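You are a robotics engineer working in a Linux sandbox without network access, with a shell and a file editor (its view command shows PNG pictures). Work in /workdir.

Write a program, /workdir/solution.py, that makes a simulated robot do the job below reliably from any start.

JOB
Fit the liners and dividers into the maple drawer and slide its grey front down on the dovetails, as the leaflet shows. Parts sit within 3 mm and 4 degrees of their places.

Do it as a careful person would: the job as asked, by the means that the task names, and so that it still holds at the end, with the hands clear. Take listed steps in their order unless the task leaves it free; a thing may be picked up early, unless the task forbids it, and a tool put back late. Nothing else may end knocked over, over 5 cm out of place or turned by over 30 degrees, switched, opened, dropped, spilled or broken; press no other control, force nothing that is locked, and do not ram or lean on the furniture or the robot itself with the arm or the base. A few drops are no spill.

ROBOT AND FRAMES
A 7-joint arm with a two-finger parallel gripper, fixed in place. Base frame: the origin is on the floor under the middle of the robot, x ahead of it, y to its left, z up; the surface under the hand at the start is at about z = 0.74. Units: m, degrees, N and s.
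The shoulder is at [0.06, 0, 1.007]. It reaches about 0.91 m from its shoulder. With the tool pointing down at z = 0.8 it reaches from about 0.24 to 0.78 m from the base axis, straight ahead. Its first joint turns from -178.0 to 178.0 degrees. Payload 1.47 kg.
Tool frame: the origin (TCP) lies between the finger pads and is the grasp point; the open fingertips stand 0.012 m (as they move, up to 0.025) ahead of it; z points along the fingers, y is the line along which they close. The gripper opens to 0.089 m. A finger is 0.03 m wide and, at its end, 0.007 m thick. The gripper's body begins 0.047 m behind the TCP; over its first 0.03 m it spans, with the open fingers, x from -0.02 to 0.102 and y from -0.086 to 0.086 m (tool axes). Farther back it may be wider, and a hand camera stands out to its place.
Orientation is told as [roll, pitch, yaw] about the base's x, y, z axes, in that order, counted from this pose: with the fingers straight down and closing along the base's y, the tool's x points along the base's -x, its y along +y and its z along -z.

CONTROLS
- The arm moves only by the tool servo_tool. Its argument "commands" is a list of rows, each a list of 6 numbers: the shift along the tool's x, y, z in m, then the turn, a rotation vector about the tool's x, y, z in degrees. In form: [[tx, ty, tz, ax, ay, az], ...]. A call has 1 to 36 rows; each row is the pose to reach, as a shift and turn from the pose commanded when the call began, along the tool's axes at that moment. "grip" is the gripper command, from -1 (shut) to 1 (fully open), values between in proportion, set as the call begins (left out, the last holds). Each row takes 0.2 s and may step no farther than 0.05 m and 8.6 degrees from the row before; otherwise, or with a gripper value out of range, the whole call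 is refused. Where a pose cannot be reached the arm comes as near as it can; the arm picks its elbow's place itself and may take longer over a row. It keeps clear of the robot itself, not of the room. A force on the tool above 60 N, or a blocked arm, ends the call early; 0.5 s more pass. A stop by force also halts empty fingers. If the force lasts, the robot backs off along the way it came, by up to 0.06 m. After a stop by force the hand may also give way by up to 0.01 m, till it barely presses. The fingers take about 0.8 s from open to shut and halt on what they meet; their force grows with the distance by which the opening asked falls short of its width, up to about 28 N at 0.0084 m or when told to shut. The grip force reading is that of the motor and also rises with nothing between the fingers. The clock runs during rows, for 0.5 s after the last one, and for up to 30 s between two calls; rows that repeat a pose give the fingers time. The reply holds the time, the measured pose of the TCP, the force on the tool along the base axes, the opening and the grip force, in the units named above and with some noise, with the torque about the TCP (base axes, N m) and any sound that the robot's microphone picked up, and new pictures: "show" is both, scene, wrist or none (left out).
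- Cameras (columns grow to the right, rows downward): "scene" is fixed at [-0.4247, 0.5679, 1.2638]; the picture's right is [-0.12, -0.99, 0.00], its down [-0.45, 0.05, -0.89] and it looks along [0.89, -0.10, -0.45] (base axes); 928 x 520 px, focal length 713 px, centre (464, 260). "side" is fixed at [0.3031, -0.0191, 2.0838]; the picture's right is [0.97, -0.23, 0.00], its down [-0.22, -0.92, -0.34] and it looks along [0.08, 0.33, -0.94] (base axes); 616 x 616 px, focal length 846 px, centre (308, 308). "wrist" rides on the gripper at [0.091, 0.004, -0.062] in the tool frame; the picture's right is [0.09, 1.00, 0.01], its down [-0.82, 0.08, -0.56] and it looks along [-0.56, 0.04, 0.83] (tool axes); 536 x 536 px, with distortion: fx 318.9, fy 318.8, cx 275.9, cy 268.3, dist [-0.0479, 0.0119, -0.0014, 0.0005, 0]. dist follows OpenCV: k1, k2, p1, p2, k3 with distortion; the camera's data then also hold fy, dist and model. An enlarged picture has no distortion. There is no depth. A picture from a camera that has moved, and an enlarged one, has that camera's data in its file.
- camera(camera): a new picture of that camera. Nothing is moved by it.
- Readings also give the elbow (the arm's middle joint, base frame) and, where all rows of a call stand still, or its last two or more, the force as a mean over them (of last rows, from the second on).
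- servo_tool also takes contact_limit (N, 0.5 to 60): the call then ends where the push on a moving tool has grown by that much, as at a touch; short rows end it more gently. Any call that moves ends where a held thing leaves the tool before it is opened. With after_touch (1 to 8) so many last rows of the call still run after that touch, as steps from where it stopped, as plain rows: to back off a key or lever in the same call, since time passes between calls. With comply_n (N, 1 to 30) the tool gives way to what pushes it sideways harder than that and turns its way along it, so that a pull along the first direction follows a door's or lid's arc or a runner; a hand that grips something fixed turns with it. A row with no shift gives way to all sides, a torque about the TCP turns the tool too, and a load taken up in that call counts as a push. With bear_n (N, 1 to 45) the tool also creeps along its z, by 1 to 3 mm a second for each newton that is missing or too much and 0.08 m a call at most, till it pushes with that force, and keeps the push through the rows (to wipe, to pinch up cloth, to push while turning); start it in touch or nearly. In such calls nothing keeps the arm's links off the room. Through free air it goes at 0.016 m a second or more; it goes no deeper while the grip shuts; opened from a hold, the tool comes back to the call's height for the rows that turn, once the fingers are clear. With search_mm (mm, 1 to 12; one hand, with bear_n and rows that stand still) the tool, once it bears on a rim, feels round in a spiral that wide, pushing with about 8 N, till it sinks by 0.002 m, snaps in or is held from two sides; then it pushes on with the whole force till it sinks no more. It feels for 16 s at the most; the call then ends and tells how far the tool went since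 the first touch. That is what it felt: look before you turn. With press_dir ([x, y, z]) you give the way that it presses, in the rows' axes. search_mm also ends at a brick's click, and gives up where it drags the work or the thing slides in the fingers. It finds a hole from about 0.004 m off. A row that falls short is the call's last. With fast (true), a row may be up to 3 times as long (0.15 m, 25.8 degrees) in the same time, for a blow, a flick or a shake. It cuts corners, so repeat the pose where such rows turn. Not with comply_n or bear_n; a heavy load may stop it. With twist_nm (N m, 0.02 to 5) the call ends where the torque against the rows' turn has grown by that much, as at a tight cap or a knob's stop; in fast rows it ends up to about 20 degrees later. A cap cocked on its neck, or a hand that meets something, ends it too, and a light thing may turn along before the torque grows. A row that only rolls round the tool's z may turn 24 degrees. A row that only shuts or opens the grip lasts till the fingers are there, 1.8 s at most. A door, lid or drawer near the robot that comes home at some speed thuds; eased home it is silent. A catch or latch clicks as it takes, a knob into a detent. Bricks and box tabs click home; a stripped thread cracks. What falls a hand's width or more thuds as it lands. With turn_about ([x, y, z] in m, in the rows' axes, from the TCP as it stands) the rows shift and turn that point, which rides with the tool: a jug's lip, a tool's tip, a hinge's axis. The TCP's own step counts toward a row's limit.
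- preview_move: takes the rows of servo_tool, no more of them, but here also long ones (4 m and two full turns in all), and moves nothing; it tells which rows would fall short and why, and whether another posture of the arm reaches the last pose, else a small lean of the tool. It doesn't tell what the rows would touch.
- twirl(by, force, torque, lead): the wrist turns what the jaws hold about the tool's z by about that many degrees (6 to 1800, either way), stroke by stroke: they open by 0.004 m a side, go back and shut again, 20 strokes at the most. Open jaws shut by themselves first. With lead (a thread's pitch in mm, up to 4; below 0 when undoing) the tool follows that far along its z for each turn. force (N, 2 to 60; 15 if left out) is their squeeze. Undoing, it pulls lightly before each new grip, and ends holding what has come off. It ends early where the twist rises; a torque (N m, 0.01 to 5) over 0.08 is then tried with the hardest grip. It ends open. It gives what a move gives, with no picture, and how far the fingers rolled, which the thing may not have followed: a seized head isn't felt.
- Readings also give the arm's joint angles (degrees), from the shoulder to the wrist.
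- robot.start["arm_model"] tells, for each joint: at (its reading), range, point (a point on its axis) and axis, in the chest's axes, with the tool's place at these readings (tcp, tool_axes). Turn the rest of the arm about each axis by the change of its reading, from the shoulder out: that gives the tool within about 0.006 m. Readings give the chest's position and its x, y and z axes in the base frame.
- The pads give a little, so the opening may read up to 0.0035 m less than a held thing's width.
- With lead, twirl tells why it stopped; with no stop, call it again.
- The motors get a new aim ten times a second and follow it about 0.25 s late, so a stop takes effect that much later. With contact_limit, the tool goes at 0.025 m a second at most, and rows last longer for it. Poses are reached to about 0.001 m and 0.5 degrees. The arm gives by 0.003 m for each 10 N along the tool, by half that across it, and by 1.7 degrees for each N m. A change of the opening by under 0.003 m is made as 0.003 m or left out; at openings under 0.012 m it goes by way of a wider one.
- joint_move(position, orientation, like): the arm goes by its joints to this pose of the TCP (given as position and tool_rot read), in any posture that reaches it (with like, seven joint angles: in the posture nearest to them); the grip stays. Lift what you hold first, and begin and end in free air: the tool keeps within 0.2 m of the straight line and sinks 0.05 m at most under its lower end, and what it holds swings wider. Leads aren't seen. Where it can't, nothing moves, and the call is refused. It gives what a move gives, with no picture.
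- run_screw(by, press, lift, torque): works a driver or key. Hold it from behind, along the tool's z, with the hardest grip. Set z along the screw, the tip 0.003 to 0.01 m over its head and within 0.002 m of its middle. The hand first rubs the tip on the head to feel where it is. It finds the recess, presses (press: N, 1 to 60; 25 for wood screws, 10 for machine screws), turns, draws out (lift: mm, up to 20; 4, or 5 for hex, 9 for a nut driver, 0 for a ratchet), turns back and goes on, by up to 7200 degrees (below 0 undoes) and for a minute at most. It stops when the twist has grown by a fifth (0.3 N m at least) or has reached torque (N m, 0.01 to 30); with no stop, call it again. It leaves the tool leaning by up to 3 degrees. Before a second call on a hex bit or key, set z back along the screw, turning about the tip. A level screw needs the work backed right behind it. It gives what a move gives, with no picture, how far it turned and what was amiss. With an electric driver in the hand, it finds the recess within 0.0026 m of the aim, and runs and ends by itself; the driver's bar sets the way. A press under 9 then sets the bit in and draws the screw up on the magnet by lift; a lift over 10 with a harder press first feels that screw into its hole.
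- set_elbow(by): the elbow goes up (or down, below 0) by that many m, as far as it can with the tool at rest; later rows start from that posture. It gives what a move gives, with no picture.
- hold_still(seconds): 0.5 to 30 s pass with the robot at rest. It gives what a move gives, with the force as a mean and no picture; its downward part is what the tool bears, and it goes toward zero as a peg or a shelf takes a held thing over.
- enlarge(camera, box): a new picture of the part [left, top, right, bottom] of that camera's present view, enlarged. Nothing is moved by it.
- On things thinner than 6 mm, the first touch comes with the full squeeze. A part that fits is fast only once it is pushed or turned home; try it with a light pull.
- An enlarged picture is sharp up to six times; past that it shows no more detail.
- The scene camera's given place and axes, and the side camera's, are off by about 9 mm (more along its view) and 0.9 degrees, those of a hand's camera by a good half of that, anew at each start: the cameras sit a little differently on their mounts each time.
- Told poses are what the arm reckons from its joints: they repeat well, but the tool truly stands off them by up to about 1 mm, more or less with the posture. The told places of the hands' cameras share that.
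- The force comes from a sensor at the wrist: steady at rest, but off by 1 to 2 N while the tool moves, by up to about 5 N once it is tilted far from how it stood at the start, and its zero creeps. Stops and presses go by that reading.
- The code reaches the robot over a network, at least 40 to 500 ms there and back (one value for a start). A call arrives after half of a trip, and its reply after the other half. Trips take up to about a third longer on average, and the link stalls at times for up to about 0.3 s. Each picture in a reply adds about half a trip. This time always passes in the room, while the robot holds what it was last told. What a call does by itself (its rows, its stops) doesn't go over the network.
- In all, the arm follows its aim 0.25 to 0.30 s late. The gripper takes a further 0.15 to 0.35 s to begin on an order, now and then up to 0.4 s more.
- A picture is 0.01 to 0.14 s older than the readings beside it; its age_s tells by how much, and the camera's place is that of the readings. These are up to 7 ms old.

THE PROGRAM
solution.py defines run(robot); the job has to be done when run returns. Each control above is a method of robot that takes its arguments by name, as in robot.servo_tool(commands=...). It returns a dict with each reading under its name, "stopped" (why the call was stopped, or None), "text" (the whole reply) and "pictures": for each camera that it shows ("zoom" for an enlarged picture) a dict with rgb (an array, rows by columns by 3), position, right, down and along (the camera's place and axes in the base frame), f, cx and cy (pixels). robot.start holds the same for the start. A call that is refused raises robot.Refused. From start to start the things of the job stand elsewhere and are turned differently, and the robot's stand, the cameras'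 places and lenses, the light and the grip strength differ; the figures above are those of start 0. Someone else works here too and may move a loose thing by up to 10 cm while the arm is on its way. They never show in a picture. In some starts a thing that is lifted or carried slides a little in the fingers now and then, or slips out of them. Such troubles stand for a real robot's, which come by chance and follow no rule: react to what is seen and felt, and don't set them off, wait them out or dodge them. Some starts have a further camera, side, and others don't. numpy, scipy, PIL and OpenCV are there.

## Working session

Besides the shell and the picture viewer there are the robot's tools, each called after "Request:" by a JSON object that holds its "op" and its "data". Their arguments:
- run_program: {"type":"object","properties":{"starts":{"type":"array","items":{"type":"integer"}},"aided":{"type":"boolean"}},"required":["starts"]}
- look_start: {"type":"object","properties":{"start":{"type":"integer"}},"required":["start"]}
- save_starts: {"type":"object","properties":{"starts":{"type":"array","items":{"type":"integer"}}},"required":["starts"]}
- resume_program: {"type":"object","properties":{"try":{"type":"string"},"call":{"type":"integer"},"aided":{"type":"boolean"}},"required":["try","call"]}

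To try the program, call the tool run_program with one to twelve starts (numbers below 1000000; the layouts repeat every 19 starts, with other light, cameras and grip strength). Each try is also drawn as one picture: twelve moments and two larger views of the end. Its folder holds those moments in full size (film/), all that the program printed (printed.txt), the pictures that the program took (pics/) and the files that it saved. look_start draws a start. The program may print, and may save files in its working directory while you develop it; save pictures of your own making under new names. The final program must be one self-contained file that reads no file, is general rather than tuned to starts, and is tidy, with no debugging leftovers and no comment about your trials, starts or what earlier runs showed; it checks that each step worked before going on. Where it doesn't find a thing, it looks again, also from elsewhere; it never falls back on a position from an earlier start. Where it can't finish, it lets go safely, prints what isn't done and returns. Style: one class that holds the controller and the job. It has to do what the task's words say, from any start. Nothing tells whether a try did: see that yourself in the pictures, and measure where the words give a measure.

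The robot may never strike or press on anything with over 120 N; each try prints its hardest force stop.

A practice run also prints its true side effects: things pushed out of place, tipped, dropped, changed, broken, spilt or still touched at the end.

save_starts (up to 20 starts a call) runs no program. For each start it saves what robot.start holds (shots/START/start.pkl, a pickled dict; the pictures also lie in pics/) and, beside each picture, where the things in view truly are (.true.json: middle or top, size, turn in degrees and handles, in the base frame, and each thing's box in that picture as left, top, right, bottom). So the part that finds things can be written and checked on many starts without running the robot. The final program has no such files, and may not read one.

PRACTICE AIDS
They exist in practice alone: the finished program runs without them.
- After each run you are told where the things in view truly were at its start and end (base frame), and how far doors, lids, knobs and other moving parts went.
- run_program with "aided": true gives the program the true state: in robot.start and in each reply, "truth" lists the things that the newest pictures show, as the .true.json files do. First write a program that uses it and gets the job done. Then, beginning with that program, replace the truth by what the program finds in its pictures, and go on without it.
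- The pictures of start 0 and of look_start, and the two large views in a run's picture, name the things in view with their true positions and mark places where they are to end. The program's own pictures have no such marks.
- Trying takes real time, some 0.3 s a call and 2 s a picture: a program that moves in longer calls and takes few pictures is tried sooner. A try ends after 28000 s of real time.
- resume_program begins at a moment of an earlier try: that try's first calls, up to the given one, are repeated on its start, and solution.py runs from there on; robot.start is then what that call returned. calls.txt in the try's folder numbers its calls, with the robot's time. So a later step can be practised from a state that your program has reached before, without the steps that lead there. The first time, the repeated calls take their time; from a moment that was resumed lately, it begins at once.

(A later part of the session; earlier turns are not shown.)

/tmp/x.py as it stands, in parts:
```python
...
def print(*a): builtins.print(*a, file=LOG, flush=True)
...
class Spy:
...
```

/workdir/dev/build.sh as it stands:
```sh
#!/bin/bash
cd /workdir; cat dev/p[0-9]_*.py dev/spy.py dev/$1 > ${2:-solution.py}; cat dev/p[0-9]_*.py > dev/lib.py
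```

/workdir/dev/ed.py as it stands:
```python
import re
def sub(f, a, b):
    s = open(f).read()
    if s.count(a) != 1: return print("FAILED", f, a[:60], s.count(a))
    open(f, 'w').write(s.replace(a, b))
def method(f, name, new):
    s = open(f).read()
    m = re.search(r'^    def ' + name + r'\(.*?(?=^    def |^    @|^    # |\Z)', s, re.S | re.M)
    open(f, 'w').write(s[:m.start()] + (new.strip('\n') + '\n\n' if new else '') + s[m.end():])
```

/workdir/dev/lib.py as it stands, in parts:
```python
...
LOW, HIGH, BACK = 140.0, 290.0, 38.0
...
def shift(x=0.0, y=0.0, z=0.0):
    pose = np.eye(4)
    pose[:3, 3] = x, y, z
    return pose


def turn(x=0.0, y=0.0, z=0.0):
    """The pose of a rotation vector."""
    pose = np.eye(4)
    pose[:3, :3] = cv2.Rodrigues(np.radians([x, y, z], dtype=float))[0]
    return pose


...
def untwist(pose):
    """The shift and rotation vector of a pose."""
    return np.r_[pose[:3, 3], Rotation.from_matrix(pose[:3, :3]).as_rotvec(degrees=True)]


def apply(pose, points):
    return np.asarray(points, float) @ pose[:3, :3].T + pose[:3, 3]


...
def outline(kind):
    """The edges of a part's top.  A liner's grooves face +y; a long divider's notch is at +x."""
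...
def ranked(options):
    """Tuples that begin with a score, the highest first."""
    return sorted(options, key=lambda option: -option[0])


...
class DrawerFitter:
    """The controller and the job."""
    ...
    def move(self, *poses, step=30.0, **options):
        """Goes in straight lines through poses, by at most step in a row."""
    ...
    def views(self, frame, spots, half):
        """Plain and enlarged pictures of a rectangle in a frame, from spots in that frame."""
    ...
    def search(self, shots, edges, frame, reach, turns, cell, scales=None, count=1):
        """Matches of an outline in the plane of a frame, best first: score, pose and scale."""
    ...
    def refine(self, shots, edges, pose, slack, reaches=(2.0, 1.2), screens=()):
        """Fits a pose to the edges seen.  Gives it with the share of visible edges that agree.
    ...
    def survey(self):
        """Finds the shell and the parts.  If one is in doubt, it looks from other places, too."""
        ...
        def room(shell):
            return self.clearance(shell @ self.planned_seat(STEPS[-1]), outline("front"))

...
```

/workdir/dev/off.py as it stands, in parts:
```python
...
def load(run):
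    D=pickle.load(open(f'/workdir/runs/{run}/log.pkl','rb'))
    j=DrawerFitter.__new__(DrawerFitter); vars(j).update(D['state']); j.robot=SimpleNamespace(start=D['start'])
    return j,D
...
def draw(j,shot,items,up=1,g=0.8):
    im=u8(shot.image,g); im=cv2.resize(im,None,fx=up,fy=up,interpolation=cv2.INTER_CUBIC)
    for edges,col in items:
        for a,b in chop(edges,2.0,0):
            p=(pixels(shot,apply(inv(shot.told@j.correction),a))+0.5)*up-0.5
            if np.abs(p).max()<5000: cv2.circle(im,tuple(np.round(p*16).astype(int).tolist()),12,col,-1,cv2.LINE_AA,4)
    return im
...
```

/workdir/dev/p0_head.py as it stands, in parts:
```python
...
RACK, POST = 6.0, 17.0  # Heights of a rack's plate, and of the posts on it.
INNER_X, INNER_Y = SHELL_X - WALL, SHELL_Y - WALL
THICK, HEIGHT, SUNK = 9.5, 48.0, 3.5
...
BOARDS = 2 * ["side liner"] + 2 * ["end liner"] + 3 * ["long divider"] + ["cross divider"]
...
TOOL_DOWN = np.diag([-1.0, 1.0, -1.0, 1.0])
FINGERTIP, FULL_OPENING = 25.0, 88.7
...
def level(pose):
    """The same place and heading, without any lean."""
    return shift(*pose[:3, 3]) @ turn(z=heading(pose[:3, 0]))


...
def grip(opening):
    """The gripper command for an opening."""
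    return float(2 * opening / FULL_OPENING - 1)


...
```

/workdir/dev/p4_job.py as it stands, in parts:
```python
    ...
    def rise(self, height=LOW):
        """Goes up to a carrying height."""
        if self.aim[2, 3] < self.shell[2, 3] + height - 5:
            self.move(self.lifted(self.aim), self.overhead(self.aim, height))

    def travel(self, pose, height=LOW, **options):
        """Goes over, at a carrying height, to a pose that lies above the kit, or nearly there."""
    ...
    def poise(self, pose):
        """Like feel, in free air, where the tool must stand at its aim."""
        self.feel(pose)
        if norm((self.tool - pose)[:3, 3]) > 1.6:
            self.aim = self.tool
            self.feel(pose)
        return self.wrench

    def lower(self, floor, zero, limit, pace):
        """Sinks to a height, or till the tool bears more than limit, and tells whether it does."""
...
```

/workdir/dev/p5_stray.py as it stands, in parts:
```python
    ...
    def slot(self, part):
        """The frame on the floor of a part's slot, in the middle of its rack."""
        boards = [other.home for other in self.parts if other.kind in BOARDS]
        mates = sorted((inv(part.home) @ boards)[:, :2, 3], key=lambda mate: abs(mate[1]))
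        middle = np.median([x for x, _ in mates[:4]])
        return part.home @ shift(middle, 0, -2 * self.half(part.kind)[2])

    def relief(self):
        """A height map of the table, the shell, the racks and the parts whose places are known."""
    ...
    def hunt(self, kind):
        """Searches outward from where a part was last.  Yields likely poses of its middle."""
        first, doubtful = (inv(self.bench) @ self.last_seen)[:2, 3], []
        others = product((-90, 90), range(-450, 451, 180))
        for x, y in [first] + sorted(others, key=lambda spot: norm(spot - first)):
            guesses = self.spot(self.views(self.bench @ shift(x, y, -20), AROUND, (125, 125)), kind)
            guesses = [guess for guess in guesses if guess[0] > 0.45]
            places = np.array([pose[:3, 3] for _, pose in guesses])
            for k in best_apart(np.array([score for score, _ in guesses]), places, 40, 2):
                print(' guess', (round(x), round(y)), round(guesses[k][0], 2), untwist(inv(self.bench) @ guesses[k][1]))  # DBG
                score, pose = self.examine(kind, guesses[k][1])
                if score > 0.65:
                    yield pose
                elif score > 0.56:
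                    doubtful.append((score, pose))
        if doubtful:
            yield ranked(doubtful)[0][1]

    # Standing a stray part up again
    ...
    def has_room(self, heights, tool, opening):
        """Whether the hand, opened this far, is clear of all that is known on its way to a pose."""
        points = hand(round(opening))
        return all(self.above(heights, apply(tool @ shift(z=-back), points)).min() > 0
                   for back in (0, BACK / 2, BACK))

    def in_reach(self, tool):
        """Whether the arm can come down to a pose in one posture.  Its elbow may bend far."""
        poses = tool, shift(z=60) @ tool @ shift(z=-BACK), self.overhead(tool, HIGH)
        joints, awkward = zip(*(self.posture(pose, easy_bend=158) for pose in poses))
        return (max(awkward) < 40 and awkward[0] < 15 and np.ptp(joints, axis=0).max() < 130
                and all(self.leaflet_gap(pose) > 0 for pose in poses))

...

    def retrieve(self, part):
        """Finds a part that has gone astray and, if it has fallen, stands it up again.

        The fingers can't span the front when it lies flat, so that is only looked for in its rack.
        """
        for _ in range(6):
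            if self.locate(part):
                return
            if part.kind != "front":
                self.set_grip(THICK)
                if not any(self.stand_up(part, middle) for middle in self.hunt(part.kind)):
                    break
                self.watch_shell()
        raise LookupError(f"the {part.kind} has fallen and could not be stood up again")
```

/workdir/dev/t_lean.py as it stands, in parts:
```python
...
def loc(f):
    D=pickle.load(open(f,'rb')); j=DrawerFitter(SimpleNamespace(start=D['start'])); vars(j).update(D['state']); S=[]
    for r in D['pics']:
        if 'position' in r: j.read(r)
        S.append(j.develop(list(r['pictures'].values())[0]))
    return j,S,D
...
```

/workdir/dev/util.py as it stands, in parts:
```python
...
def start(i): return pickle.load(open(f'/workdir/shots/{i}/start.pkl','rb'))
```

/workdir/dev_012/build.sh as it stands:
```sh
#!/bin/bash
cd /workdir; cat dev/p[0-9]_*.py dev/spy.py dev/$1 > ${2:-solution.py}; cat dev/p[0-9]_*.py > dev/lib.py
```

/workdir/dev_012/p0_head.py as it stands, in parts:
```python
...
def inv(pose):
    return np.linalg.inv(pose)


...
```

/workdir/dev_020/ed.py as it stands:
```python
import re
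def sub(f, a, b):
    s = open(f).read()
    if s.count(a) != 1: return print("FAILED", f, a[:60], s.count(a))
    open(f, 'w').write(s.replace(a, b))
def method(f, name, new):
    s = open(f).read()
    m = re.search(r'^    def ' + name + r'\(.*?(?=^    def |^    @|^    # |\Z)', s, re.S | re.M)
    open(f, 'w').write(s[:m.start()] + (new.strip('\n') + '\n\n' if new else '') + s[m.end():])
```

```bash
cd /workdir/dev; cat > t_.py <<'E'
from t_lean import *
ims=[]
for name in ('41_457','41_550'):
    j,S,D=loc(f'/workdir/locs/030_start{name}.pkl'); part=[p for p in j.parts if p.astray][0]
    half, edges = j.half(part.kind)[0], outline(part.kind); h=2*j.half(part.kind)[2]; R=[]
    for lean in range(10,31,3):
        base=part.pose@shift(z=-h)@turn(x=lean)@shift(z=h+abs(lean)/14)
        score,pose,_=j.search(S,edges,base,(40,3),np.linspace(-3,3,7),0.5)[0]
        pose,agree=j.refine(S,edges,pose,(2,2,0,0,0,2),(1.5,1.0)); p2,a2=j.refine(S,edges,pose,(2,2,2,0,0,2),(1.5,1.0)); R.append((score+agree,pose))
        print(name,lean,round(score,2),round(agree,2),untwist(inv(part.pose)@pose)[[0,1,2,5]],round(a2,2),untwist(inv(part.pose)@p2)[:3])
    for s in S[1::2]: ims.append(cv2.resize(draw(j,s,[(apply(ranked(R)[0][1],edges*j.scale),(0,255,0)),(apply(part.pose,edges*j.scale),(255,0,0))]),(450,450)))
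cv2.imwrite('/tmp/m.png',np.vstack([np.hstack(ims[:2]),np.hstack(ims[2:])])[...,::-1])
E
python3 t_.py
```

```text
41_457 10 0.45 0.68 [-22.09  -5.54   0.49  -0.34] 0.72 [-21.76  -5.42  -1.05]
41_457 13 0.59 0.62 [  2.87 -13.75  -0.96  -1.14] 0.75 [  2.58 -13.78  -2.46]
41_457 16 0.59 0.68 [  2.86 -13.93  -0.87  -0.81] 0.72 [  2.57 -13.72  -2.42]
41_457 19 0.59 0.78 [  2.82 -14.02  -0.63  -0.8 ] 0.75 [  2.57 -13.81  -2.35]
41_457 22 0.32 0.57 [-28.35 -13.2    0.13  -2.51] 0.6 [-28.56 -13.19  -0.31]
41_457 25 0.18 0.38 [  0.38 -22.06  -3.36  -0.04] 0.42 [  0.49 -22.51  -5.6 ]
41_457 28 0.19 0.45 [  0.45 -21.8   -2.97  -0.13] 0.42 [  0.62 -22.39  -5.79]
41_550 10 0.43 0.55 [-28.33  -5.25   0.54  -2.97] 0.57 [-29.    -5.21  -0.89]
41_550 13 0.45 0.52 [  0.14 -14.19  -1.06  -0.2 ] 0.7 [  0.   -14.31  -4.14]
41_550 16 0.48 0.6 [  0.13 -14.35  -0.99  -0.39] 0.7 [  0.01 -14.57  -4.71]
41_550 19 0.49 0.68 [  0.14 -14.49  -0.79  -0.41] 0.75 [  0.1  -14.97  -5.84]
41_550 22 0.32 0.57 [ -1.34 -15.03  -0.62   1.23] 0.85 [  0.02 -14.97  -5.16]
41_550 25 0.13 0.39 [ 39.59 -25.37  -4.91  -5.31] 0.39 [ 39.42 -25.35  -4.23]
41_550 28 0.15 0.31 [ 40.   -26.1   -5.26   0.52] 0.31 [ 40.01 -26.16  -5.48]
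```

View /tmp/m.png

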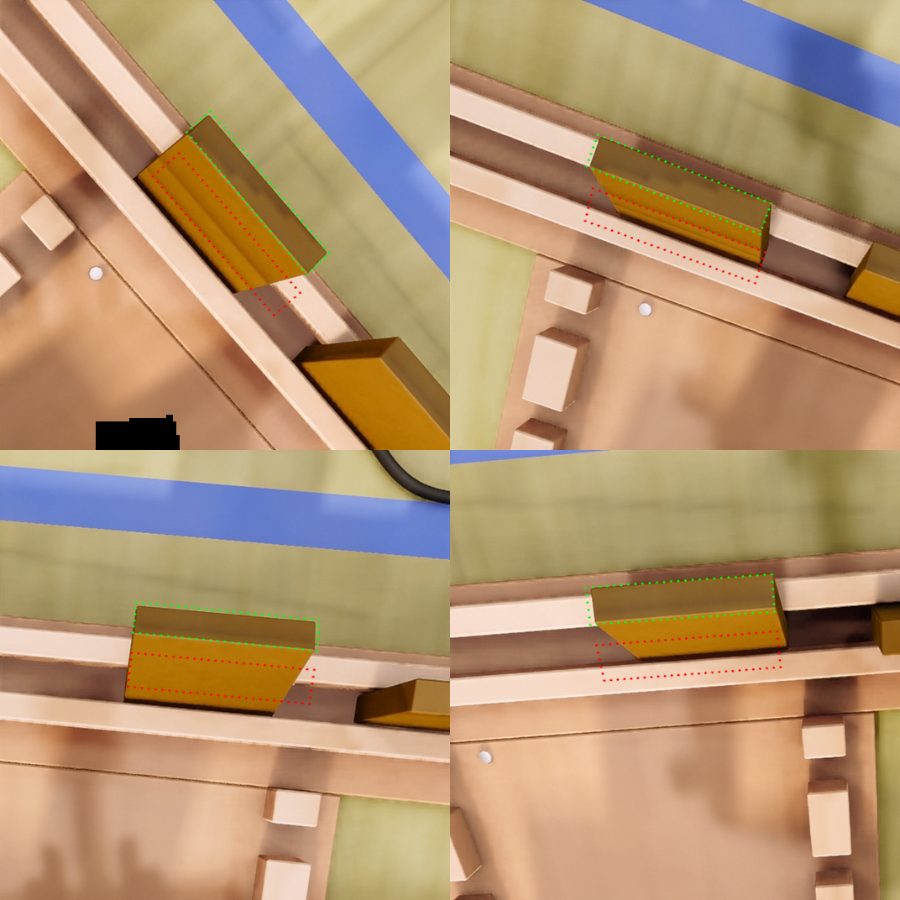

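```bash
cd /workdir/dev; cat > t_.py <<'E'
from t_lean import *
for f in sorted(glob.glob('/workdir/locs/*.pkl')):
    j,S,D=loc(f); P=[p for p in j.parts if p.astray][:1]
    if '026_start16' in f: P.append(j.parts[6])
    for part in P:
        half, edges = j.half(part.kind)[0], outline(part.kind); h=2*j.half(part.kind)[2]
        turns = np.add.outer((0,180), np.linspace(-1, 1, 7) * np.degrees(1.5 / half)).ravel(); o=[]
        score,pose,_=j.search(S,edges,part.pose,(40,3),turns,0.5)[0]
        if score+j.refine(S,edges,pose,(2,2,0,0,0,2),(1.5,1.0))[1]>1.3: continue
        for lean in (15,-15):
          for dz in (1,0,-2):
            base=part.pose@shift(z=-h)@turn(x=lean)@shift(z=h+dz)
            score,pose,_=j.search(S,edges,base,(40,3),turns,0.5)[0]
            a=[j.refine(S,edges,pose,(2,2,z,0,0,2),(1.5,1.0))[1] for z in (0,2)]; o.append('%.2f/%.2f'%(score+a[0],score+a[1]))
        print(f.split('start')[1][:-4],part.kind[:5],*o)
E
python3 t_.py
```

```text
11_119 end l 0.55/0.59 0.56/0.61 0.59/0.58 0.24/0.27 0.28/0.27 0.26/0.27
16_59 side  0.33/0.31 0.40/0.41 0.38/0.41 0.51/0.54 0.57/0.58 0.64/0.65
16_59 long  1.54/1.55 1.63/1.63 1.49/1.57 0.50/0.64 0.55/0.72 0.65/0.85
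6_125 side  0.54/0.50 0.52/0.49 0.49/0.49 0.56/0.56 0.55/0.55 0.55/0.57
6_187 side  0.55/0.55 0.50/0.53 0.51/0.47 0.43/0.49 0.49/0.47 0.44/0.45
6_59 side  0.57/0.61 0.58/0.64 0.64/0.63 0.36/0.38 0.36/0.36 0.41/0.40
41_335 short 0.86/0.99 0.92/0.92 0.80/0.98 0.99/1.04 0.98/0.96 0.85/0.98
41_381 short 0.97/1.00 1.01/1.03 1.03/1.05 1.02/1.05 0.88/0.85 0.89/0.86
41_457 short 1.25/1.37 1.35/1.40 1.32/1.37 1.01/0.98 0.93/0.98 0.89/0.89
41_550 short 0.97/1.15 1.15/1.25 1.21/1.24 0.95/1.12 0.83/1.05 1.02/1.02
81_418 short 0.91/0.99 1.00/1.03 0.85/0.95 1.02/1.04 1.03/1.03 0.99/1.02
84_138 end l 0.46/0.46 0.47/0.49 0.44/0.44 1.71/1.71 1.71/1.71 1.55/1.62
84_593 short 0.94/0.94 0.88/0.98 0.99/1.06 0.84/0.91 0.71/0.91 0.72/0.85
```

```bash
cd /workdir/dev; cat > e1_.py <<'E'
from ed import *
method('p4_job.py','locate','')
sub('p0_head.py','''INNER_X, INNER_Y = SHELL''','''SLOT_LEAN = 15.0  # How far a part can tip in its slot.
INNER_X, INNER_Y = SHELL''')
sub('p5_stray.py','''    def retrieve(self, part):''','''    def straighten(self, part, top):
        """Tips a leaning part upright between the open fingers.  Tells whether they had room."""
        heights, opening = self.relief(), 2 * self.half(part.kind)[1] + 8
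        for lean, way in product((0, 25, -25), (0, 180)):
            tool = (level(top) @ shift(z=-7) @ turn(x=lean) @ shift(z=FINGERTIP) @ turn(z=way)
                    @ TOOL_DOWN)
            if self.has_room(heights, tool, opening) and self.in_reach(tool):
                break
        else:
            return False
        print(' straighten', lean, untwist(inv(part.pose) @ top), 'call', self.robot.n)  # DBG
        self.travel(shift(z=40) @ tool, grip=grip(opening))
        if not self.lower(tool[2, 3], self.poise(self.aim), 2, 1.5):
            aside = (inv(part.pose) @ top)[1, 3] * part.pose[:3, 1]
            self.move(shift(*-aside) @ self.aim, step=1, contact_limit=8)
        self.move(shift(z=40) @ self.aim)
        return True

    def match(self, shots, part, lean):
        """How clearly the shots show a part in its slot at this lean, and its pose there."""
        (half, _, z), edges = self.half(part.kind), outline(part.kind)
        ways = (0,) if part.kind == "front" else (0, 180)
        turns = np.add.outer(ways, np.linspace(-1, 1, 7) * np.degrees(1.5 / half)).ravel()
        frame = part.pose @ shift(z=-2 * z) @ turn(x=lean) @ shift(z=2 * z)
        score, pose, _ = self.search(shots, edges, frame, (40, z / 7 if lean else 3), turns, 0.5)[0]
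        pose, agree = self.refine(shots, edges, pose, (2, 2, 2 * bool(lean), 0, 0, 2), (1.5, 1.0))
        print(' locate', lean, untwist(inv(part.pose) @ pose)[[0, 1, 2, 5]], round(score, 2), round(agree, 2))  # DBG
        return score + agree, pose

    def locate(self, part, leans=(SLOT_LEAN, -SLOT_LEAN)):
        """Looks whether a part stands about where it was, rights it if it leans, and notes it."""
        away = self.crowded(part.pose)
        spots = [(way * 35, way * 10 - 15 * away if away else way * 30, 220) for way in (1, -1)]
        shots = self.views(part.pose, spots, (self.half(part.kind)[0] + 35, 25))
        score, pose = self.match(shots, part, 0)
        if score > 1.3:
            part.pose, part.astray = pose, False
            return True
        for score, pose in ranked(self.match(shots, part, lean) for lean in leans):
            if score > 1.15 and self.straighten(part, pose):
                return self.locate(part, ())
        return False

    def retrieve(self, part):''')
E
python3 e1_.py; cat > tail_lean.py <<'E'


def run(robot):
    spy = Spy(robot); j = spy.j = DrawerFitter(spy)
    rng = np.random.default_rng(int(robot.start['pictures']['wrist']['rgb'].sum()))
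    j.survey(); j.hunt = lambda kind: []
    crowded = [p for p in j.parts if p.kind in BOARDS and j.crowded(p.pose)]
    boards = [p for p in j.parts if p.kind in BOARDS and not j.crowded(p.pose)]
    shorts = [p for p in j.parts if p.kind == 'short divider']
    todo = [(boards[rng.integers(len(boards))], rng.choice([1, -1])), (shorts[rng.integers(4)], 1), (shorts[rng.integers(4)], -1), (j.parts[-1], -1), (j.parts[-1], 1)]
    todo += [(p, -j.crowded(p.pose)) for p in crowded]
    res = []
    for part, side in todo:
        part.astray = True; home = part.pose
        part.pose = home @ shift(y=side * (4 + 2 * j.half(part.kind)[2] * 0.25))
        ok = j.straighten(part, home); part.pose = home
        j.travel(shift(z=100) @ j.aim); spy.camera(camera='wrist')
        T = [t for t in spy.camera(camera='scene')['truth'] + spy.camera(camera='wrist')['truth'] if part.kind in t['name']]
        t = min(T, key=lambda t: norm(apply(inv(part.pose), 1000 * np.array(t['centre']))[:2])) if T else {}
        print('TIPPED', part.kind, side, j.crowded(home), ok, t.get('tilt'))
        ok = j.locate(part); res.append((part.kind[:5], t.get('tilt'), ok)); print('RESULT', ok)
        part.astray = False
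    j.rise()
    builtins.print('END', spy.n, res)
E
./build.sh tail_lean.py
```

```text
(no output)
```

Request:
{"op": "run_program", "data": {"starts": [41,8,16,1], "aided": true}}

```text
start 41: the program crashed; ended at 274 s after 146 calls; force stops 0; side effects: none; picture: runs/031_start41/film.png
truly, at the start (base frame, m): open drawer shell middle [0.411, 0.283, 0.767], turned 99.0 degrees; grey drawer front middle [0.361, 0.619, 0.792], turned -165.0 degrees; side liner middle [0.376, 0.562, 0.766], turned 15.0 degrees; end liner middle [0.53, -0.015, 0.766], turned -165.0 degrees; side liner middle [0.386, 0.525, 0.766], turned -165.0 degrees; end liner middle [0.5, 0.096, 0.766], turned -165.0 degrees; long divider middle [0.406, 0.451, 0.766], turned -165.0 degrees; long divider middle [0.396, 0.488, 0.766], turned -165.0 degrees; long divider middle [0.51, 0.059, 0.766], turned 15.0 degrees; cross divider middle [0.52, 0.022, 0.766], turned -165.0 degrees; short divider middle [0.425, -0.093, 0.766], turned 15.0 degrees; short divider middle [0.503, -0.072, 0.766], turned 15.0 degrees; short divider middle [0.582, -0.051, 0.766], turned 15.0 degrees; short divider middle [0.656, -0.031, 0.766], turned 17.0 degrees; black lead middle [0.478, -0.207, 0.738]; black lead plug middle [0.568, -0.241, 0.742], turned -100.0 degrees
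truly, at the end (base frame, m): open drawer shell middle [0.411, 0.283, 0.767], turned 99.0 degrees; grey drawer front middle [0.358, 0.628, 0.79], turned -165.0 degrees; side liner middle [0.376, 0.562, 0.766], turned 15.0 degrees; end liner middle [0.53, -0.015, 0.766], turned -165.0 degrees; side liner middle [0.386, 0.525, 0.766], turned -165.0 degrees; end liner middle [0.5, 0.096, 0.766], turned -165.0 degrees; long divider middle [0.406, 0.451, 0.766], turned -165.0 degrees; long divider middle [0.396, 0.488, 0.766], turned -165.0 degrees; long divider middle [0.51, 0.058, 0.766], turned 15.0 degrees; cross divider middle [0.52, 0.022, 0.766], turned -165.0 degrees; short divider middle [0.425, -0.093, 0.766], turned 15.0 degrees; short divider middle [0.503, -0.071, 0.766], turned 15.0 degrees; short divider middle [0.582, -0.049, 0.766], turned 15.0 degrees; short divider middle [0.656, -0.031, 0.766], turned 17.0 degrees; drawer leaflet middle [0.703, 0.412, 0.868], turned -76.0 degrees
Traceback (most recent call last):
  File "solution.py", line 1925, in run
    j.travel(shift(z=100) @ j.aim); spy.camera(camera='wrist')
    ~~~~~~~~^^^^^^^^^^^^^^^^^^^^^^
  File "solution.py", line 931, in travel
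    raise RuntimeError("the arm could not get there")
RuntimeError: the arm could not get there

start 8: the program ran to its end; ended at 310 s after 164 calls; force stops 0; side effects: none; picture: runs/031_start8/film.png
truly, at the start (base frame, m): open drawer shell middle [0.339, 0.402, 0.778], turned 50.0 degrees; grey drawer front middle [0.181, 0.737, 0.798], turned 38.0 degrees; side liner middle [0.235, 0.539, 0.778], turned 38.0 degrees; end liner middle [0.188, 0.599, 0.778], turned 38.0 degrees; side liner middle [0.165, 0.629, 0.778], turned 38.0 degrees; end liner middle [0.212, 0.569, 0.778], turned 38.0 degrees; long divider middle [0.461, 0.248, 0.778], turned 38.0 degrees; long divider middle [0.485, 0.218, 0.778], turned 38.0 degrees; long divider middle [0.508, 0.188, 0.778], turned 38.0 degrees; cross divider middle [0.531, 0.158, 0.778], turned 38.0 degrees; short divider middle [0.465, 0.047, 0.778], turned 38.0 degrees; short divider middle [0.529, 0.096, 0.778], turned 38.0 degrees; short divider middle [0.599, 0.151, 0.778], turned 38.0 degrees; short divider middle [0.656, 0.195, 0.778], turned 38.0 degrees; drawer leaflet middle [0.541, 0.592, 0.881], turned -54.0 degrees
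truly, at the end (base frame, m): open drawer shell middle [0.339, 0.402, 0.778], turned 50.0 degrees; grey drawer front middle [0.181, 0.737, 0.798], turned 38.0 degrees; side liner middle [0.235, 0.539, 0.778], turned 38.0 degrees; end liner middle [0.188, 0.599, 0.778], turned 38.0 degrees; side liner middle [0.165, 0.629, 0.778], turned 38.0 degrees; end liner middle [0.212, 0.569, 0.778], turned 38.0 degrees; long divider middle [0.461, 0.246, 0.778], turned 38.0 degrees; long divider middle [0.485, 0.218, 0.778], turned 38.0 degrees; long divider middle [0.508, 0.188, 0.778], turned 38.0 degrees; cross divider middle [0.531, 0.158, 0.778], turned 38.0 degrees; short divider middle [0.465, 0.047, 0.778], turned 38.0 degrees; short divider middle [0.528, 0.097, 0.778], turned 38.0 degrees; short divider middle [0.599, 0.15, 0.778], turned 38.0 degrees; short divider middle [0.656, 0.195, 0.778], turned 38.0 degrees; drawer leaflet middle [0.541, 0.592, 0.881], turned -54.0 degrees
END 164 [('long ', 15, True), ('short', 20, True), ('short', 20, False), ('front', 0, True), ('front', 0, True)]

start 16: the program ran to its end; ended at 366 s after 206 calls; force stops 0; side effects: none; picture: runs/031_start16/film.png
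truly, at the start (base frame, m): open drawer shell middle [0.42, -0.03, 0.768], turned 171.0 degrees; grey drawer front middle [0.532, 0.336, 0.794], turned 167.0 degrees; side liner middle [0.408, -0.191, 0.767], turned -13.0 degrees; end liner middle [0.507, 0.196, 0.767], turned 167.0 degrees; side liner middle [0.398, -0.23, 0.767], turned -13.0 degrees; end liner middle [0.38, -0.307, 0.767], turned 167.0 degrees; long divider middle [0.509, 0.238, 0.767], turned -13.0 degrees; long divider middle [0.49, 0.161, 0.767], turned 167.0 degrees; long divider middle [0.389, -0.268, 0.767], turned -13.0 degrees; cross divider middle [0.518, 0.276, 0.767], turned 167.0 degrees; short divider middle [0.246, -0.326, 0.767], turned -13.0 degrees; short divider middle [0.328, -0.346, 0.767], turned -13.0 degrees; short divider middle [0.41, -0.365, 0.767], turned -13.0 degrees; short divider middle [0.492, -0.384, 0.767], turned -13.0 degrees; drawer leaflet middle [0.701, -0.051, 0.869], turned -103.0 degrees
truly, at the end (base frame, m): open drawer shell middle [0.42, -0.03, 0.768], turned 171.0 degrees; grey drawer front middle [0.529, 0.327, 0.798], turned 167.0 degrees; side liner middle [0.408, -0.191, 0.767], turned -13.0 degrees; end liner middle [0.507, 0.196, 0.767], turned 167.0 degrees; side liner middle [0.398, -0.23, 0.767], turned -13.0 degrees; end liner middle [0.38, -0.307, 0.767], turned 167.0 degrees; long divider middle [0.509, 0.239, 0.767], turned -13.0 degrees; long divider middle [0.491, 0.159, 0.767], turned 167.0 degrees; long divider middle [0.389, -0.268, 0.767], turned -13.0 degrees; cross divider middle [0.517, 0.273, 0.767], turned 167.0 degrees; short divider middle [0.246, -0.326, 0.767], turned -13.0 degrees; short divider middle [0.328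, -0.346, 0.767], turned -13.0 degrees; short divider middle [0.41, -0.366, 0.767], turned -13.0 degrees; short divider middle [0.493, -0.383, 0.767], turned -13.0 degrees; drawer leaflet middle [0.701, -0.051, 0.869], turned -103.0 degrees
END 206 [('long ', 15, True), ('short', 20, True), ('short', 20, True), ('front', 14, True), ('front', 12, False), ('cross', 15, False)]

start 1: the program ran to its end; ended at 358 s after 204 calls; force stops 0; side effects: none; picture: runs/031_start1/film.png
truly, at the start (base frame, m): open drawer shell middle [0.387, 0.347, 0.764], turned -61.0 degrees; grey drawer front middle [0.184, 0.631, 0.789], turned -143.0 degrees; side liner middle [0.286, 0.497, 0.763], turned 37.0 degrees; end liner middle [0.241, 0.556, 0.763], turned 37.0 degrees; side liner middle [0.263, 0.527, 0.763], turned 37.0 degrees; end liner middle [0.219, 0.586, 0.763], turned 37.0 degrees; long divider middle [0.578, 0.112, 0.763], turned 37.0 degrees; long divider middle [0.533, 0.171, 0.763], turned 37.0 degrees; long divider middle [0.556, 0.141, 0.763], turned 37.0 degrees; cross divider middle [0.511, 0.2, 0.763], turned 37.0 degrees; short divider middle [0.512, 0.004, 0.763], turned 37.0 degrees; short divider middle [0.575, 0.051, 0.763], turned 37.0 degrees; short divider middle [0.638, 0.099, 0.763], turned 37.0 degrees; short divider middle [0.7, 0.146, 0.763], turned 37.0 degrees; drawer leaflet middle [0.6, 0.517, 0.867], turned -59.0 degrees
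truly, at the end (base frame, m): open drawer shell middle [0.387, 0.347, 0.764], turned -61.0 degrees; grey drawer front middle [0.183, 0.632, 0.789], turned -143.0 degrees; side liner middle [0.286, 0.497, 0.763], turned 37.0 degrees; end liner middle [0.243, 0.554, 0.764], turned 37.0 degrees; side liner middle [0.263, 0.527, 0.763], turned 37.0 degrees; end liner middle [0.22, 0.582, 0.764], turned 37.0 degrees; long divider middle [0.578, 0.112, 0.763], turned 37.0 degrees; long divider middle [0.533, 0.171, 0.763], turned 37.0 degrees; long divider middle [0.554, 0.139, 0.763], turned 37.0 degrees; cross divider middle [0.511, 0.2, 0.763], turned 37.0 degrees; short divider middle [0.513, 0.003, 0.763], turned 37.0 degrees; short divider middle [0.575, 0.051, 0.763], turned 37.0 degrees; short divider middle [0.637, 0.1, 0.763], turned 37.0 degrees; short divider middle [0.7, 0.146, 0.763], turned 37.0 degrees; drawer leaflet middle [0.6, 0.517, 0.867], turned -59.0 degrees
END 204 [('long ', 0, True), ('short', 20, True), ('short', 20, True), ('front', 14, True), ('front', 12, True), ('end l', 15, False)]
```

```bash
cd /workdir; for s in 41 8 16 1; do echo; echo == $s; sed -n '/TIPPED/,$p' runs/031_start$s/log.txt | grep -E "TIPPED|locate|straighten|RESULT" | python3 -c "
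import sys,re
for l in sys.stdin:
    v=re.findall(r'-?\d+\.?\d*',l)
    if 'TIPPED' in l: print('\n'+l.strip()[7:],end=': ')
    elif 'locate' in l:
        s=float(v[-1])+float(v[-2])
        if s>1.0: print('L%s y%.1f z%.1f %.2f'%(v[0],float(v[2]),float(v[3]),s),end='; ')
    elif 'straighten' in l: print('S%s#%s'%(v[0],v[-1]),end='; ')
    else: print(l.split()[1],end=' ')
"; done
```

```text
== 41

long divider 1 0 True 15: L-15.0 y10.0 z-1.3 1.72; S25#61; L0 y-1.3 z0.0 1.54; True S0#74; 
short divider 1 0 True 20: L-15.0 y14.0 z-0.9 1.43; S0#92; False S0#105; 
short divider -1 0 True 20: L0 y4.9 z0.0 1.05; L15.0 y-14.4 z-2.7 1.23; S0#123; L0 y0.8 z0.0 1.55; True S0#136; 
== 8

long divider 1 0 True 15: L-15.0 y9.2 z-1.3 1.57; S0#61; L0 y-1.4 z0.0 1.50; True S0#75; 
short divider 1 0 True 20: L0 y-4.9 z0.0 1.06; L-15.0 y13.9 z-0.9 1.35; S0#94; L0 y-0.4 z0.0 1.37; True S0#108; 
short divider -1 0 True 20: L0 y-4.7 z0.0 1.06; L15.0 y-13.4 z-0.5 1.32; S0#127; L0 y1.1 z0.0 1.24; False 
front -1 0 False 0: L0 y0.1 z0.0 1.55; True 
front 1 0 False 0: L0 y-0.2 z0.0 1.54; True 
== 16

long divider -1 0 True 15: L15.0 y-10.2 z-0.6 1.60; S0#61; L0 y1.2 z0.0 1.64; True S0#74; 
short divider 1 0 True 20: L-15.0 y14.3 z-1.8 1.48; S0#92; L0 y-1.2 z0.0 1.63; True S0#105; 
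short divider -1 0 True 20: L15.0 y-14.2 z-2.0 1.49; S0#123; L0 y1.2 z0.0 1.71; True S0#136; 
front -1 0 True 14: L15.0 y-22.4 z-1.6 1.55; S0#156; L0 y1.5 z0.0 1.51; True S0#169; 
front 1 0 True 12: L0 y-0.5 z0.0 1.11; L-15.0 y18.4 z-1.8 1.05; False S25#187; 
cross divider -1 1 True 15: L15.0 y-9.9 z-0.5 1.70; False 
== 1

long divider 1 0 True 0: L0 y-1.1 z0.0 1.66; True S0#61; 
short divider 1 0 True 20: L0 y-4.6 z0.0 1.03; L-15.0 y13.2 z-1.8 1.54; S0#79; L0 y-1.4 z0.0 1.73; True S0#92; 
short divider -1 0 True 20: L15.0 y-13.7 z-1.4 1.60; L-15.0 y13.5 z0.3 1.08; S0#110; L0 y1.0 z0.0 1.63; True S0#123; 
front -1 0 True 14: L15.0 y-21.1 z-1.3 1.55; S0#141; L0 y1.4 z0.0 1.58; True S0#154; 
front 1 0 True 12: L0 y-0.4 z0.0 1.01; L-15.0 y17.0 z-0.7 1.20; S0#172; L0 y-2.8 z0.0 1.59; True S25#185; 
end liner -1 1 True 15: L15.0 y-9.6 z-0.3 1.77; False 
```

```bash
cd /workdir/dev; cat > getlocs.py <<'E'
from off import *
for f in sorted(glob.glob(f'/workdir/runs/{sys.argv[1]}_*/log.pkl')):
    run=f.split('/')[-2]; f=open(f,'rb'); st=pickle.load(f); n=0; cur=None
    st['pictures']={'wrist':st['pictures']['wrist']}
    while True:
        try: t,c,kw,r,s=pickle.load(f)
        except Exception: break
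        if 'locate/views' in t:
            if cur is None: cur=dict(start=st,state=s,pics=[],truth=[],n=n)
            if r and r.get('pictures'): cur['pics'].append(r)
        elif cur: pickle.dump(cur,open(f'/workdir/locs/{run}_{cur["n"]}.pkl','wb')); cur=None
        n+=1
E
python3 getlocs.py 031; ls ../locs | grep 031 | tr '\n' ' '; grep -A14 "call 92" ../runs/031_start41/log.txt | grep locate
```

```text
031_start16_117.pkl 031_start16_129.pkl 031_start16_150.pkl 031_start16_162.pkl 031_start16_181.pkl 031_start16_199.pkl 031_start16_55.pkl 031_start16_67.pkl 031_start16_86.pkl 031_start16_98.pkl 031_start1_104.pkl 031_start1_116.pkl 031_start1_135.pkl 031_start1_147.pkl 031_start1_166.pkl 031_start1_178.pkl 031_start1_197.pkl 031_start1_55.pkl 031_start1_73.pkl 031_start1_85.pkl 031_start41_117.pkl 031_start41_129.pkl 031_start41_55.pkl 031_start41_67.pkl 031_start41_86.pkl 031_start41_98.pkl 031_start8_101.pkl 031_start8_121.pkl 031_start8_134.pkl 031_start8_147.pkl 031_start8_55.pkl 031_start8_68.pkl 031_start8_88.pkl  locate 0 [25.53 -4.13  0.   -0.04] 0.4 0.57
 locate 0 [30.04  4.92  0.    1.15] 0.43 0.62
 locate 15.0 [  0.34 -14.43  -2.72  -1.69] 0.55 0.68
 locate -15.0 [30.2  14.06 -4.95  0.15] 0.35 0.62
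 locate 0 [-0.09  0.78  0.   -0.01] 0.6 0.95
```

```bash
cd /workdir/dev; cat > t_.py <<'E'
from t_lean import *
ims=[]
for name in ('41_98','8_134'):
    j,S,D=loc(f'/workdir/locs/031_start{name}.pkl'); part=[p for p in j.parts if p.astray][0]; edges=outline(part.kind)
    sc,pose=j.match(S,part,0); p2,a=j.refine(S,edges,pose,(2,2,2,0,0,2),(1.5,1.0)); print(a,untwist(inv(part.pose)@p2),untwist(inv(j.bench)@part.pose))
    for s in S[1::2]: ims.append(cv2.resize(draw(j,s,[(apply(pose,edges*j.scale),(0,255,0)),(apply(part.pose,edges*j.scale),(255,0,0))],g=0.6),(450,450)))
cv2.imwrite('/tmp/m.png',np.vstack([np.hstack(ims[:2]),np.hstack(ims[2:])])[...,::-1])
E
python3 t_.py
```

```text
 locate 0 [25.53 -4.13  0.   -0.04] 0.4 0.57
0.625 [25.67 -4.07 -0.71  0.    0.   -0.55] [  57.34 -368.3     0.33    0.      0.     -0.58]
 locate 0 [ 1.5   1.05  0.   -0.03] 0.54 0.7
0.925 [ 1.39  1.38  3.15  0.    0.   -0.07] [ -64.39 -362.87   -1.48    0.      0.     -0.16]
```

View /tmp/m.png

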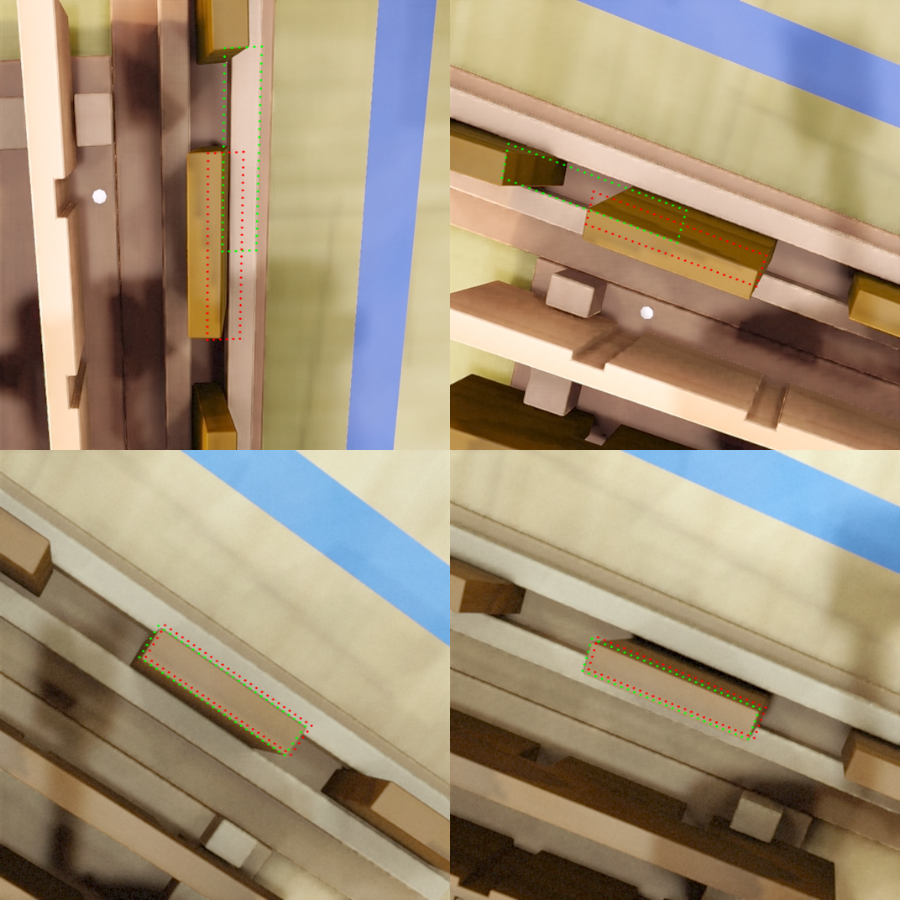

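```bash
cd /workdir/dev; cat > e1_.py <<'E'
from ed import *
sub('p0_head.py','SLOT_LEAN = 15.0  # How far a part can tip in its slot.','SLOT_LEAN = 14.0  # About how far a part can tip in its slot.')
method('p5_stray.py','straighten','''
    def straighten(self, part, top):
        """Tips a leaning part upright between the open fingers.  Tells whether they had room."""
        heights, opening = self.relief(), 2 * self.half(part.kind)[1] + 8
        for x, y, way in product((0, 10, -10, 25, -25), (0, 20, -20), (0, 180)):
            tips = level(top) @ shift(z=-6) @ turn(x, y) @ turn(z=way)
            tool = tips @ shift(z=FINGERTIP) @ TOOL_DOWN
            if self.has_room(heights, tool, opening) and self.in_reach(tool):
                break
        else:
            return False
        print(' straighten', x, y, untwist(inv(part.pose) @ top), 'call', self.robot.n)  # DBG
        self.travel(shift(z=40) @ tool, HIGH, grip=grip(opening))
        if not self.lower(tool[2, 3], self.poise(self.aim), 2, 1.5):
            aside = (inv(part.pose) @ top)[1, 3]
            back = -(aside + 4 * np.sign(aside)) * part.pose[:3, 1]
            self.move(shift(*back) @ self.aim, step=1, contact_limit=8)
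        self.move(shift(z=40) @ self.aim, step=8)
        return True
''')
method('p5_stray.py','match','''
    def match(self, shots, part, lean):
        """How clearly the shots show a part in its slot at this lean, and its pose there."""
        (half, _, z), edges = self.half(part.kind), outline(part.kind)
        ways = (0,) if part.kind == "front" else (0, 180)
        turns = np.add.outer(ways, np.linspace(-1, 1, 7) * np.degrees(1.5 / half)).ravel()
        frame = part.pose @ shift(z=-2 * z) @ turn(x=lean) @ shift(z=2 * z)
        score, pose, _ = self.search(shots, edges, frame, (40, z / 5 if lean else 3), turns, 0.5)[0]
        pose, agree = self.refine(shots, edges, pose, (2, 2, 2, 0, 0, 2), (1.5, 1.0))
        print(' locate', lean, untwist(inv(part.pose) @ pose)[[0, 1, 2, 5]], round(score, 2), round(agree, 2))  # DBG
        return score + agree, shift(z=(frame - pose)[2, 3]) @ pose
''')
E
python3 e1_.py; ./build.sh tail_lean.py; cat > t_.py <<'E'
from t_lean import *
import lib; lib.print=lambda *a:None
R={}
for f in sorted(glob.glob('/workdir/locs/*.pkl')):
    j,S,D=loc(f)
    for part in [p for p in j.parts if p.astray][:1]:
        M=[j.match(S,part,l) for l in (0,14,-14)]; sc=[m[0] for m in M]
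        k=part.kind[:5] if part.kind[:5] in ('short','front') else 'board'
        state='up' if sc[0]>1.3 else 'lean' if max(sc[1:])>1.15 else 'none'
        R.setdefault((k,state),[]).append('%.2f/%.2f'%(sc[0],max(sc[1:])))
for k in sorted(R): print(k,*R[k])
E
python3 t_.py
```

```text
('board', 'lean') 0.91/1.70 0.88/1.69 0.62/1.61 0.87/1.76 0.48/1.71 0.71/1.58
('board', 'none') 0.43/0.60 0.54/0.63 0.48/0.52 0.47/0.62 0.55/0.62
('board', 'up') 1.77/0.85 1.64/0.63 1.63/0.80 1.72/0.95 1.67/0.65 1.75/0.92 1.70/0.85 1.69/1.16 1.64/0.79 1.67/0.58 1.65/0.57 1.48/0.62
('front', 'lean') 0.72/1.53 1.11/1.61 0.77/1.56 1.00/1.57
('front', 'up') 1.54/0.99 1.57/1.02 1.59/0.91 1.56/1.14
('short', 'lean') 1.00/1.36 1.00/1.29 1.22/1.34 0.92/1.48 0.95/1.46 0.89/1.44 1.06/1.53 1.08/1.30 1.03/1.43 1.06/1.32 1.06/1.36
('short', 'none') 0.93/1.03 1.09/1.04 0.86/0.96 1.02/1.06
('short', 'up') 1.55/0.68 1.52/0.75 1.56/1.04 1.65/1.04 1.53/1.03 1.71/1.09 1.67/0.67 1.68/1.03 1.71/0.98 1.62/0.99 1.63/0.92 1.68/0.98 1.60/0.96 1.57/0.98 1.49/1.05
```

```bash
cd /workdir/dev; cat > e1_.py <<'E'
from ed import *
sub('p5_stray.py','        if score > 1.3:','        if score > 1.35:')
sub('p5_stray.py','''        if doubtful:
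            yield ranked(doubtful)[0][1]
''','''        for _, pose in ranked(doubtful)[:4]:
            yield pose
''')
E
python3 e1_.py; cd ..; grep -v "^     z" runs/030_start48/log.txt | grep -vE "REFUSED" | sed -n '/== cross/,/== short/p' | cut -c1-110 | sed -E 's/ +/ /g' | head -48; echo; for s in 87 82 81 84 40 41 48 49 53 57 58 65; do echo -n "$s: "; grep -E "^==|  try" runs/030_start$s/log.txt | awk '/^==/{if(k)printf "%s%d ",k,n; k=substr($2,1,2); n=0} /try/{n++} END{printf "%s%d\n",k,n}'; done
```

```text
== cross divider [-0.03 0.4 0.12] from [ 49.67 -243.94 1.31 0. ] t 773.7
 end 0 -0.78 0.67 y [ 0.75 -0.11] 0.89
 shut 9.700000000000001 27.6 [ 0.31 0.03 0.15 -0.07 -0.04 0. ] [-0.44 0. 0.14]
 square 16.212238962591073 [-1.4 2.2 4.3 0.05 -0.01 0.03]
 align [-1.31 -0.02 0. 0.09] 1.0 9.700000000000001
 try 0.08 -0.28 0.16 up 63.8 True 9.700000000000001
 try 0.32 0.14 0.06 up 64.4 True 9.700000000000001
 try -0.06 0.29 0.06 up 61.2 True 9.700000000000001
 try -0.56 -0.30 -0.04 up 56.0 True 9.700000000000001
 try 0.75 -0.37 -0.04 up 22.7 True 9.700000000000001
 try -0.14 0.39 0.26 up 22.6 True 9.700000000000001
 try -0.75 0.38 0.26 up 22.6 True 9.700000000000001
 try 0.69 0.48 0.06 up 21.6 True 9.700000000000001
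 try 0.39 1.29 0.16 up 21.4 True 9.700000000000001
 try -0.32 -0.23 0.16 up 21.5 True 9.700000000000001
 SETBACK it would not go in [-75.23 30.78 24.74] 1014.9 call 523
Starting over with the cross divider: it would not go in.
 on a post 17.7 2 [-0.05 0.13 3.02 -0.07 0.32 -0.02]
 on a post 17.4 -2 [ 0.14 -0.47 3.14 0.09 -0.04 0.05]
 on a post 17.5 4 [-1.28 2.65 3.43 0.26 -0.24 0.09]
 on a post 17.5 -4 [-0.01 -2.87 3.29 0.01 -0.14 0.06]
 on a post 17.6 6 [-1.54 4.02 3.15 0.31 -0.1 0.14]
 on a post 17.5 -6 [-0.09 -0.42 3.05 0.04 -0.13 0.02]
 on a post 17.8 0 [-0.41 0.57 2.9 0.11 -0.21 -0.09]
 set down [ 1.17 2.32 17.8 ]
inspect [-1.46 1.38 0.31] 1.0
 end liner [-0.02 0.59 0.05] 1.0
 end liner [ 0.16 0.46 -0.06] 1.0
 side liner [-0.34 1.12 -0.03] 1.0
 side liner [-0.34 0.52 0.08] 1.0
 long divider [0.05 0.09 0.07] 1.0
 long divider [-0.16 -0.09 0.14] 1.0
 long divider [ 0.2 -0.13 0.05] 1.0
 locate [ 1.29 2.39 0. -0.03] 0.65 0.97
== cross divider [ 0.27 0.02 -0.17] from [ 50.96 -241.55 1.31 -0.03] t 1169.0
 end 0 -0.71 0.67 y [-0.24 -0.03] 0.88
 shut 9.700000000000001 27.3 [-0.39 -0.5 0.23 -0.04 -0.1 0.08] [ 0.39 -0. -0.36]
 square -0.6877610374089045 [-1.9 -2.5 7.9 0.42 0.06 0.1 ]
 align [-1.15 -0.11 0. -0. ] 1.0 9.700000000000001
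 try 0.44 -0.61 -0.06 up 1.1 True 9.700000000000001
inspect [-0.02 -0.09 -0.02] 1.0
 end liner [-0.15 0.62 0.08] 1.0
 cross divider [ 0.27 0.41 -0.22] 1.0
 end liner [ 0.17 0.45 -0.07] 1.0
 side liner [-0.42 1.09 -0.04] 1.0
 side liner [-0.24 0.48 0.06] 1.0
 long divider [ 0.31 -0.07 -0.12] 0.99
 long divider [ 0.01 -0.16 -0.05] 1.0

87: si1 si1 en1 en1 lo1 lo1 lo1 cr1 sh1 sh1 sh1 sh1 fr1
82: si1 si1 en1 en1 lo1 lo1 lo1 cr1 sh1 sh1 sh1 sh1 fr1
81: si1 si1 en0 en1 en1 lo1 lo1 lo1 cr1 sh1 sh1 sh1 sh0 sh1 fr6
84: si1 si1 en0 en1 en1 lo1 lo1 lo1 cr0 cr1 sh1 sh1 sh1 sh0 sh1 fr1
40: si1 si1 en1 en1 lo1 lo1 lo1 cr1 sh1 sh1 sh1 sh1 fr1
41: si1 si1 en1 en1 lo1 lo1 lo1 cr3 sh0 sh0 sh1 sh0
48: si1 si1 en1 en1 lo1 lo0 lo1 lo1 cr10 cr1 sh1 sh1 sh0 sh1 sh0 sh1 fr1
49: si1 si1 en1 en1 lo1 lo1 lo1 cr1 sh0 sh1 sh1 sh0 sh1 fr1
53: si1 si1 en1 en0 en1 lo1 lo1 lo1 cr1 sh1 sh1 sh1 sh1 fr2
57: si1 si9 en2 en1 lo1 lo1 lo1 cr1 sh1 sh1 sh1 sh1 fr1
58: si1 si1 en1 en1 lo1 lo1 lo1 cr1 sh1 sh1 sh1 sh1 fr1
65: si0 si1 si1 en1 en1 lo1 lo1 lo1 cr1 sh0 sh1 sh1 sh1 sh1 fr1
```

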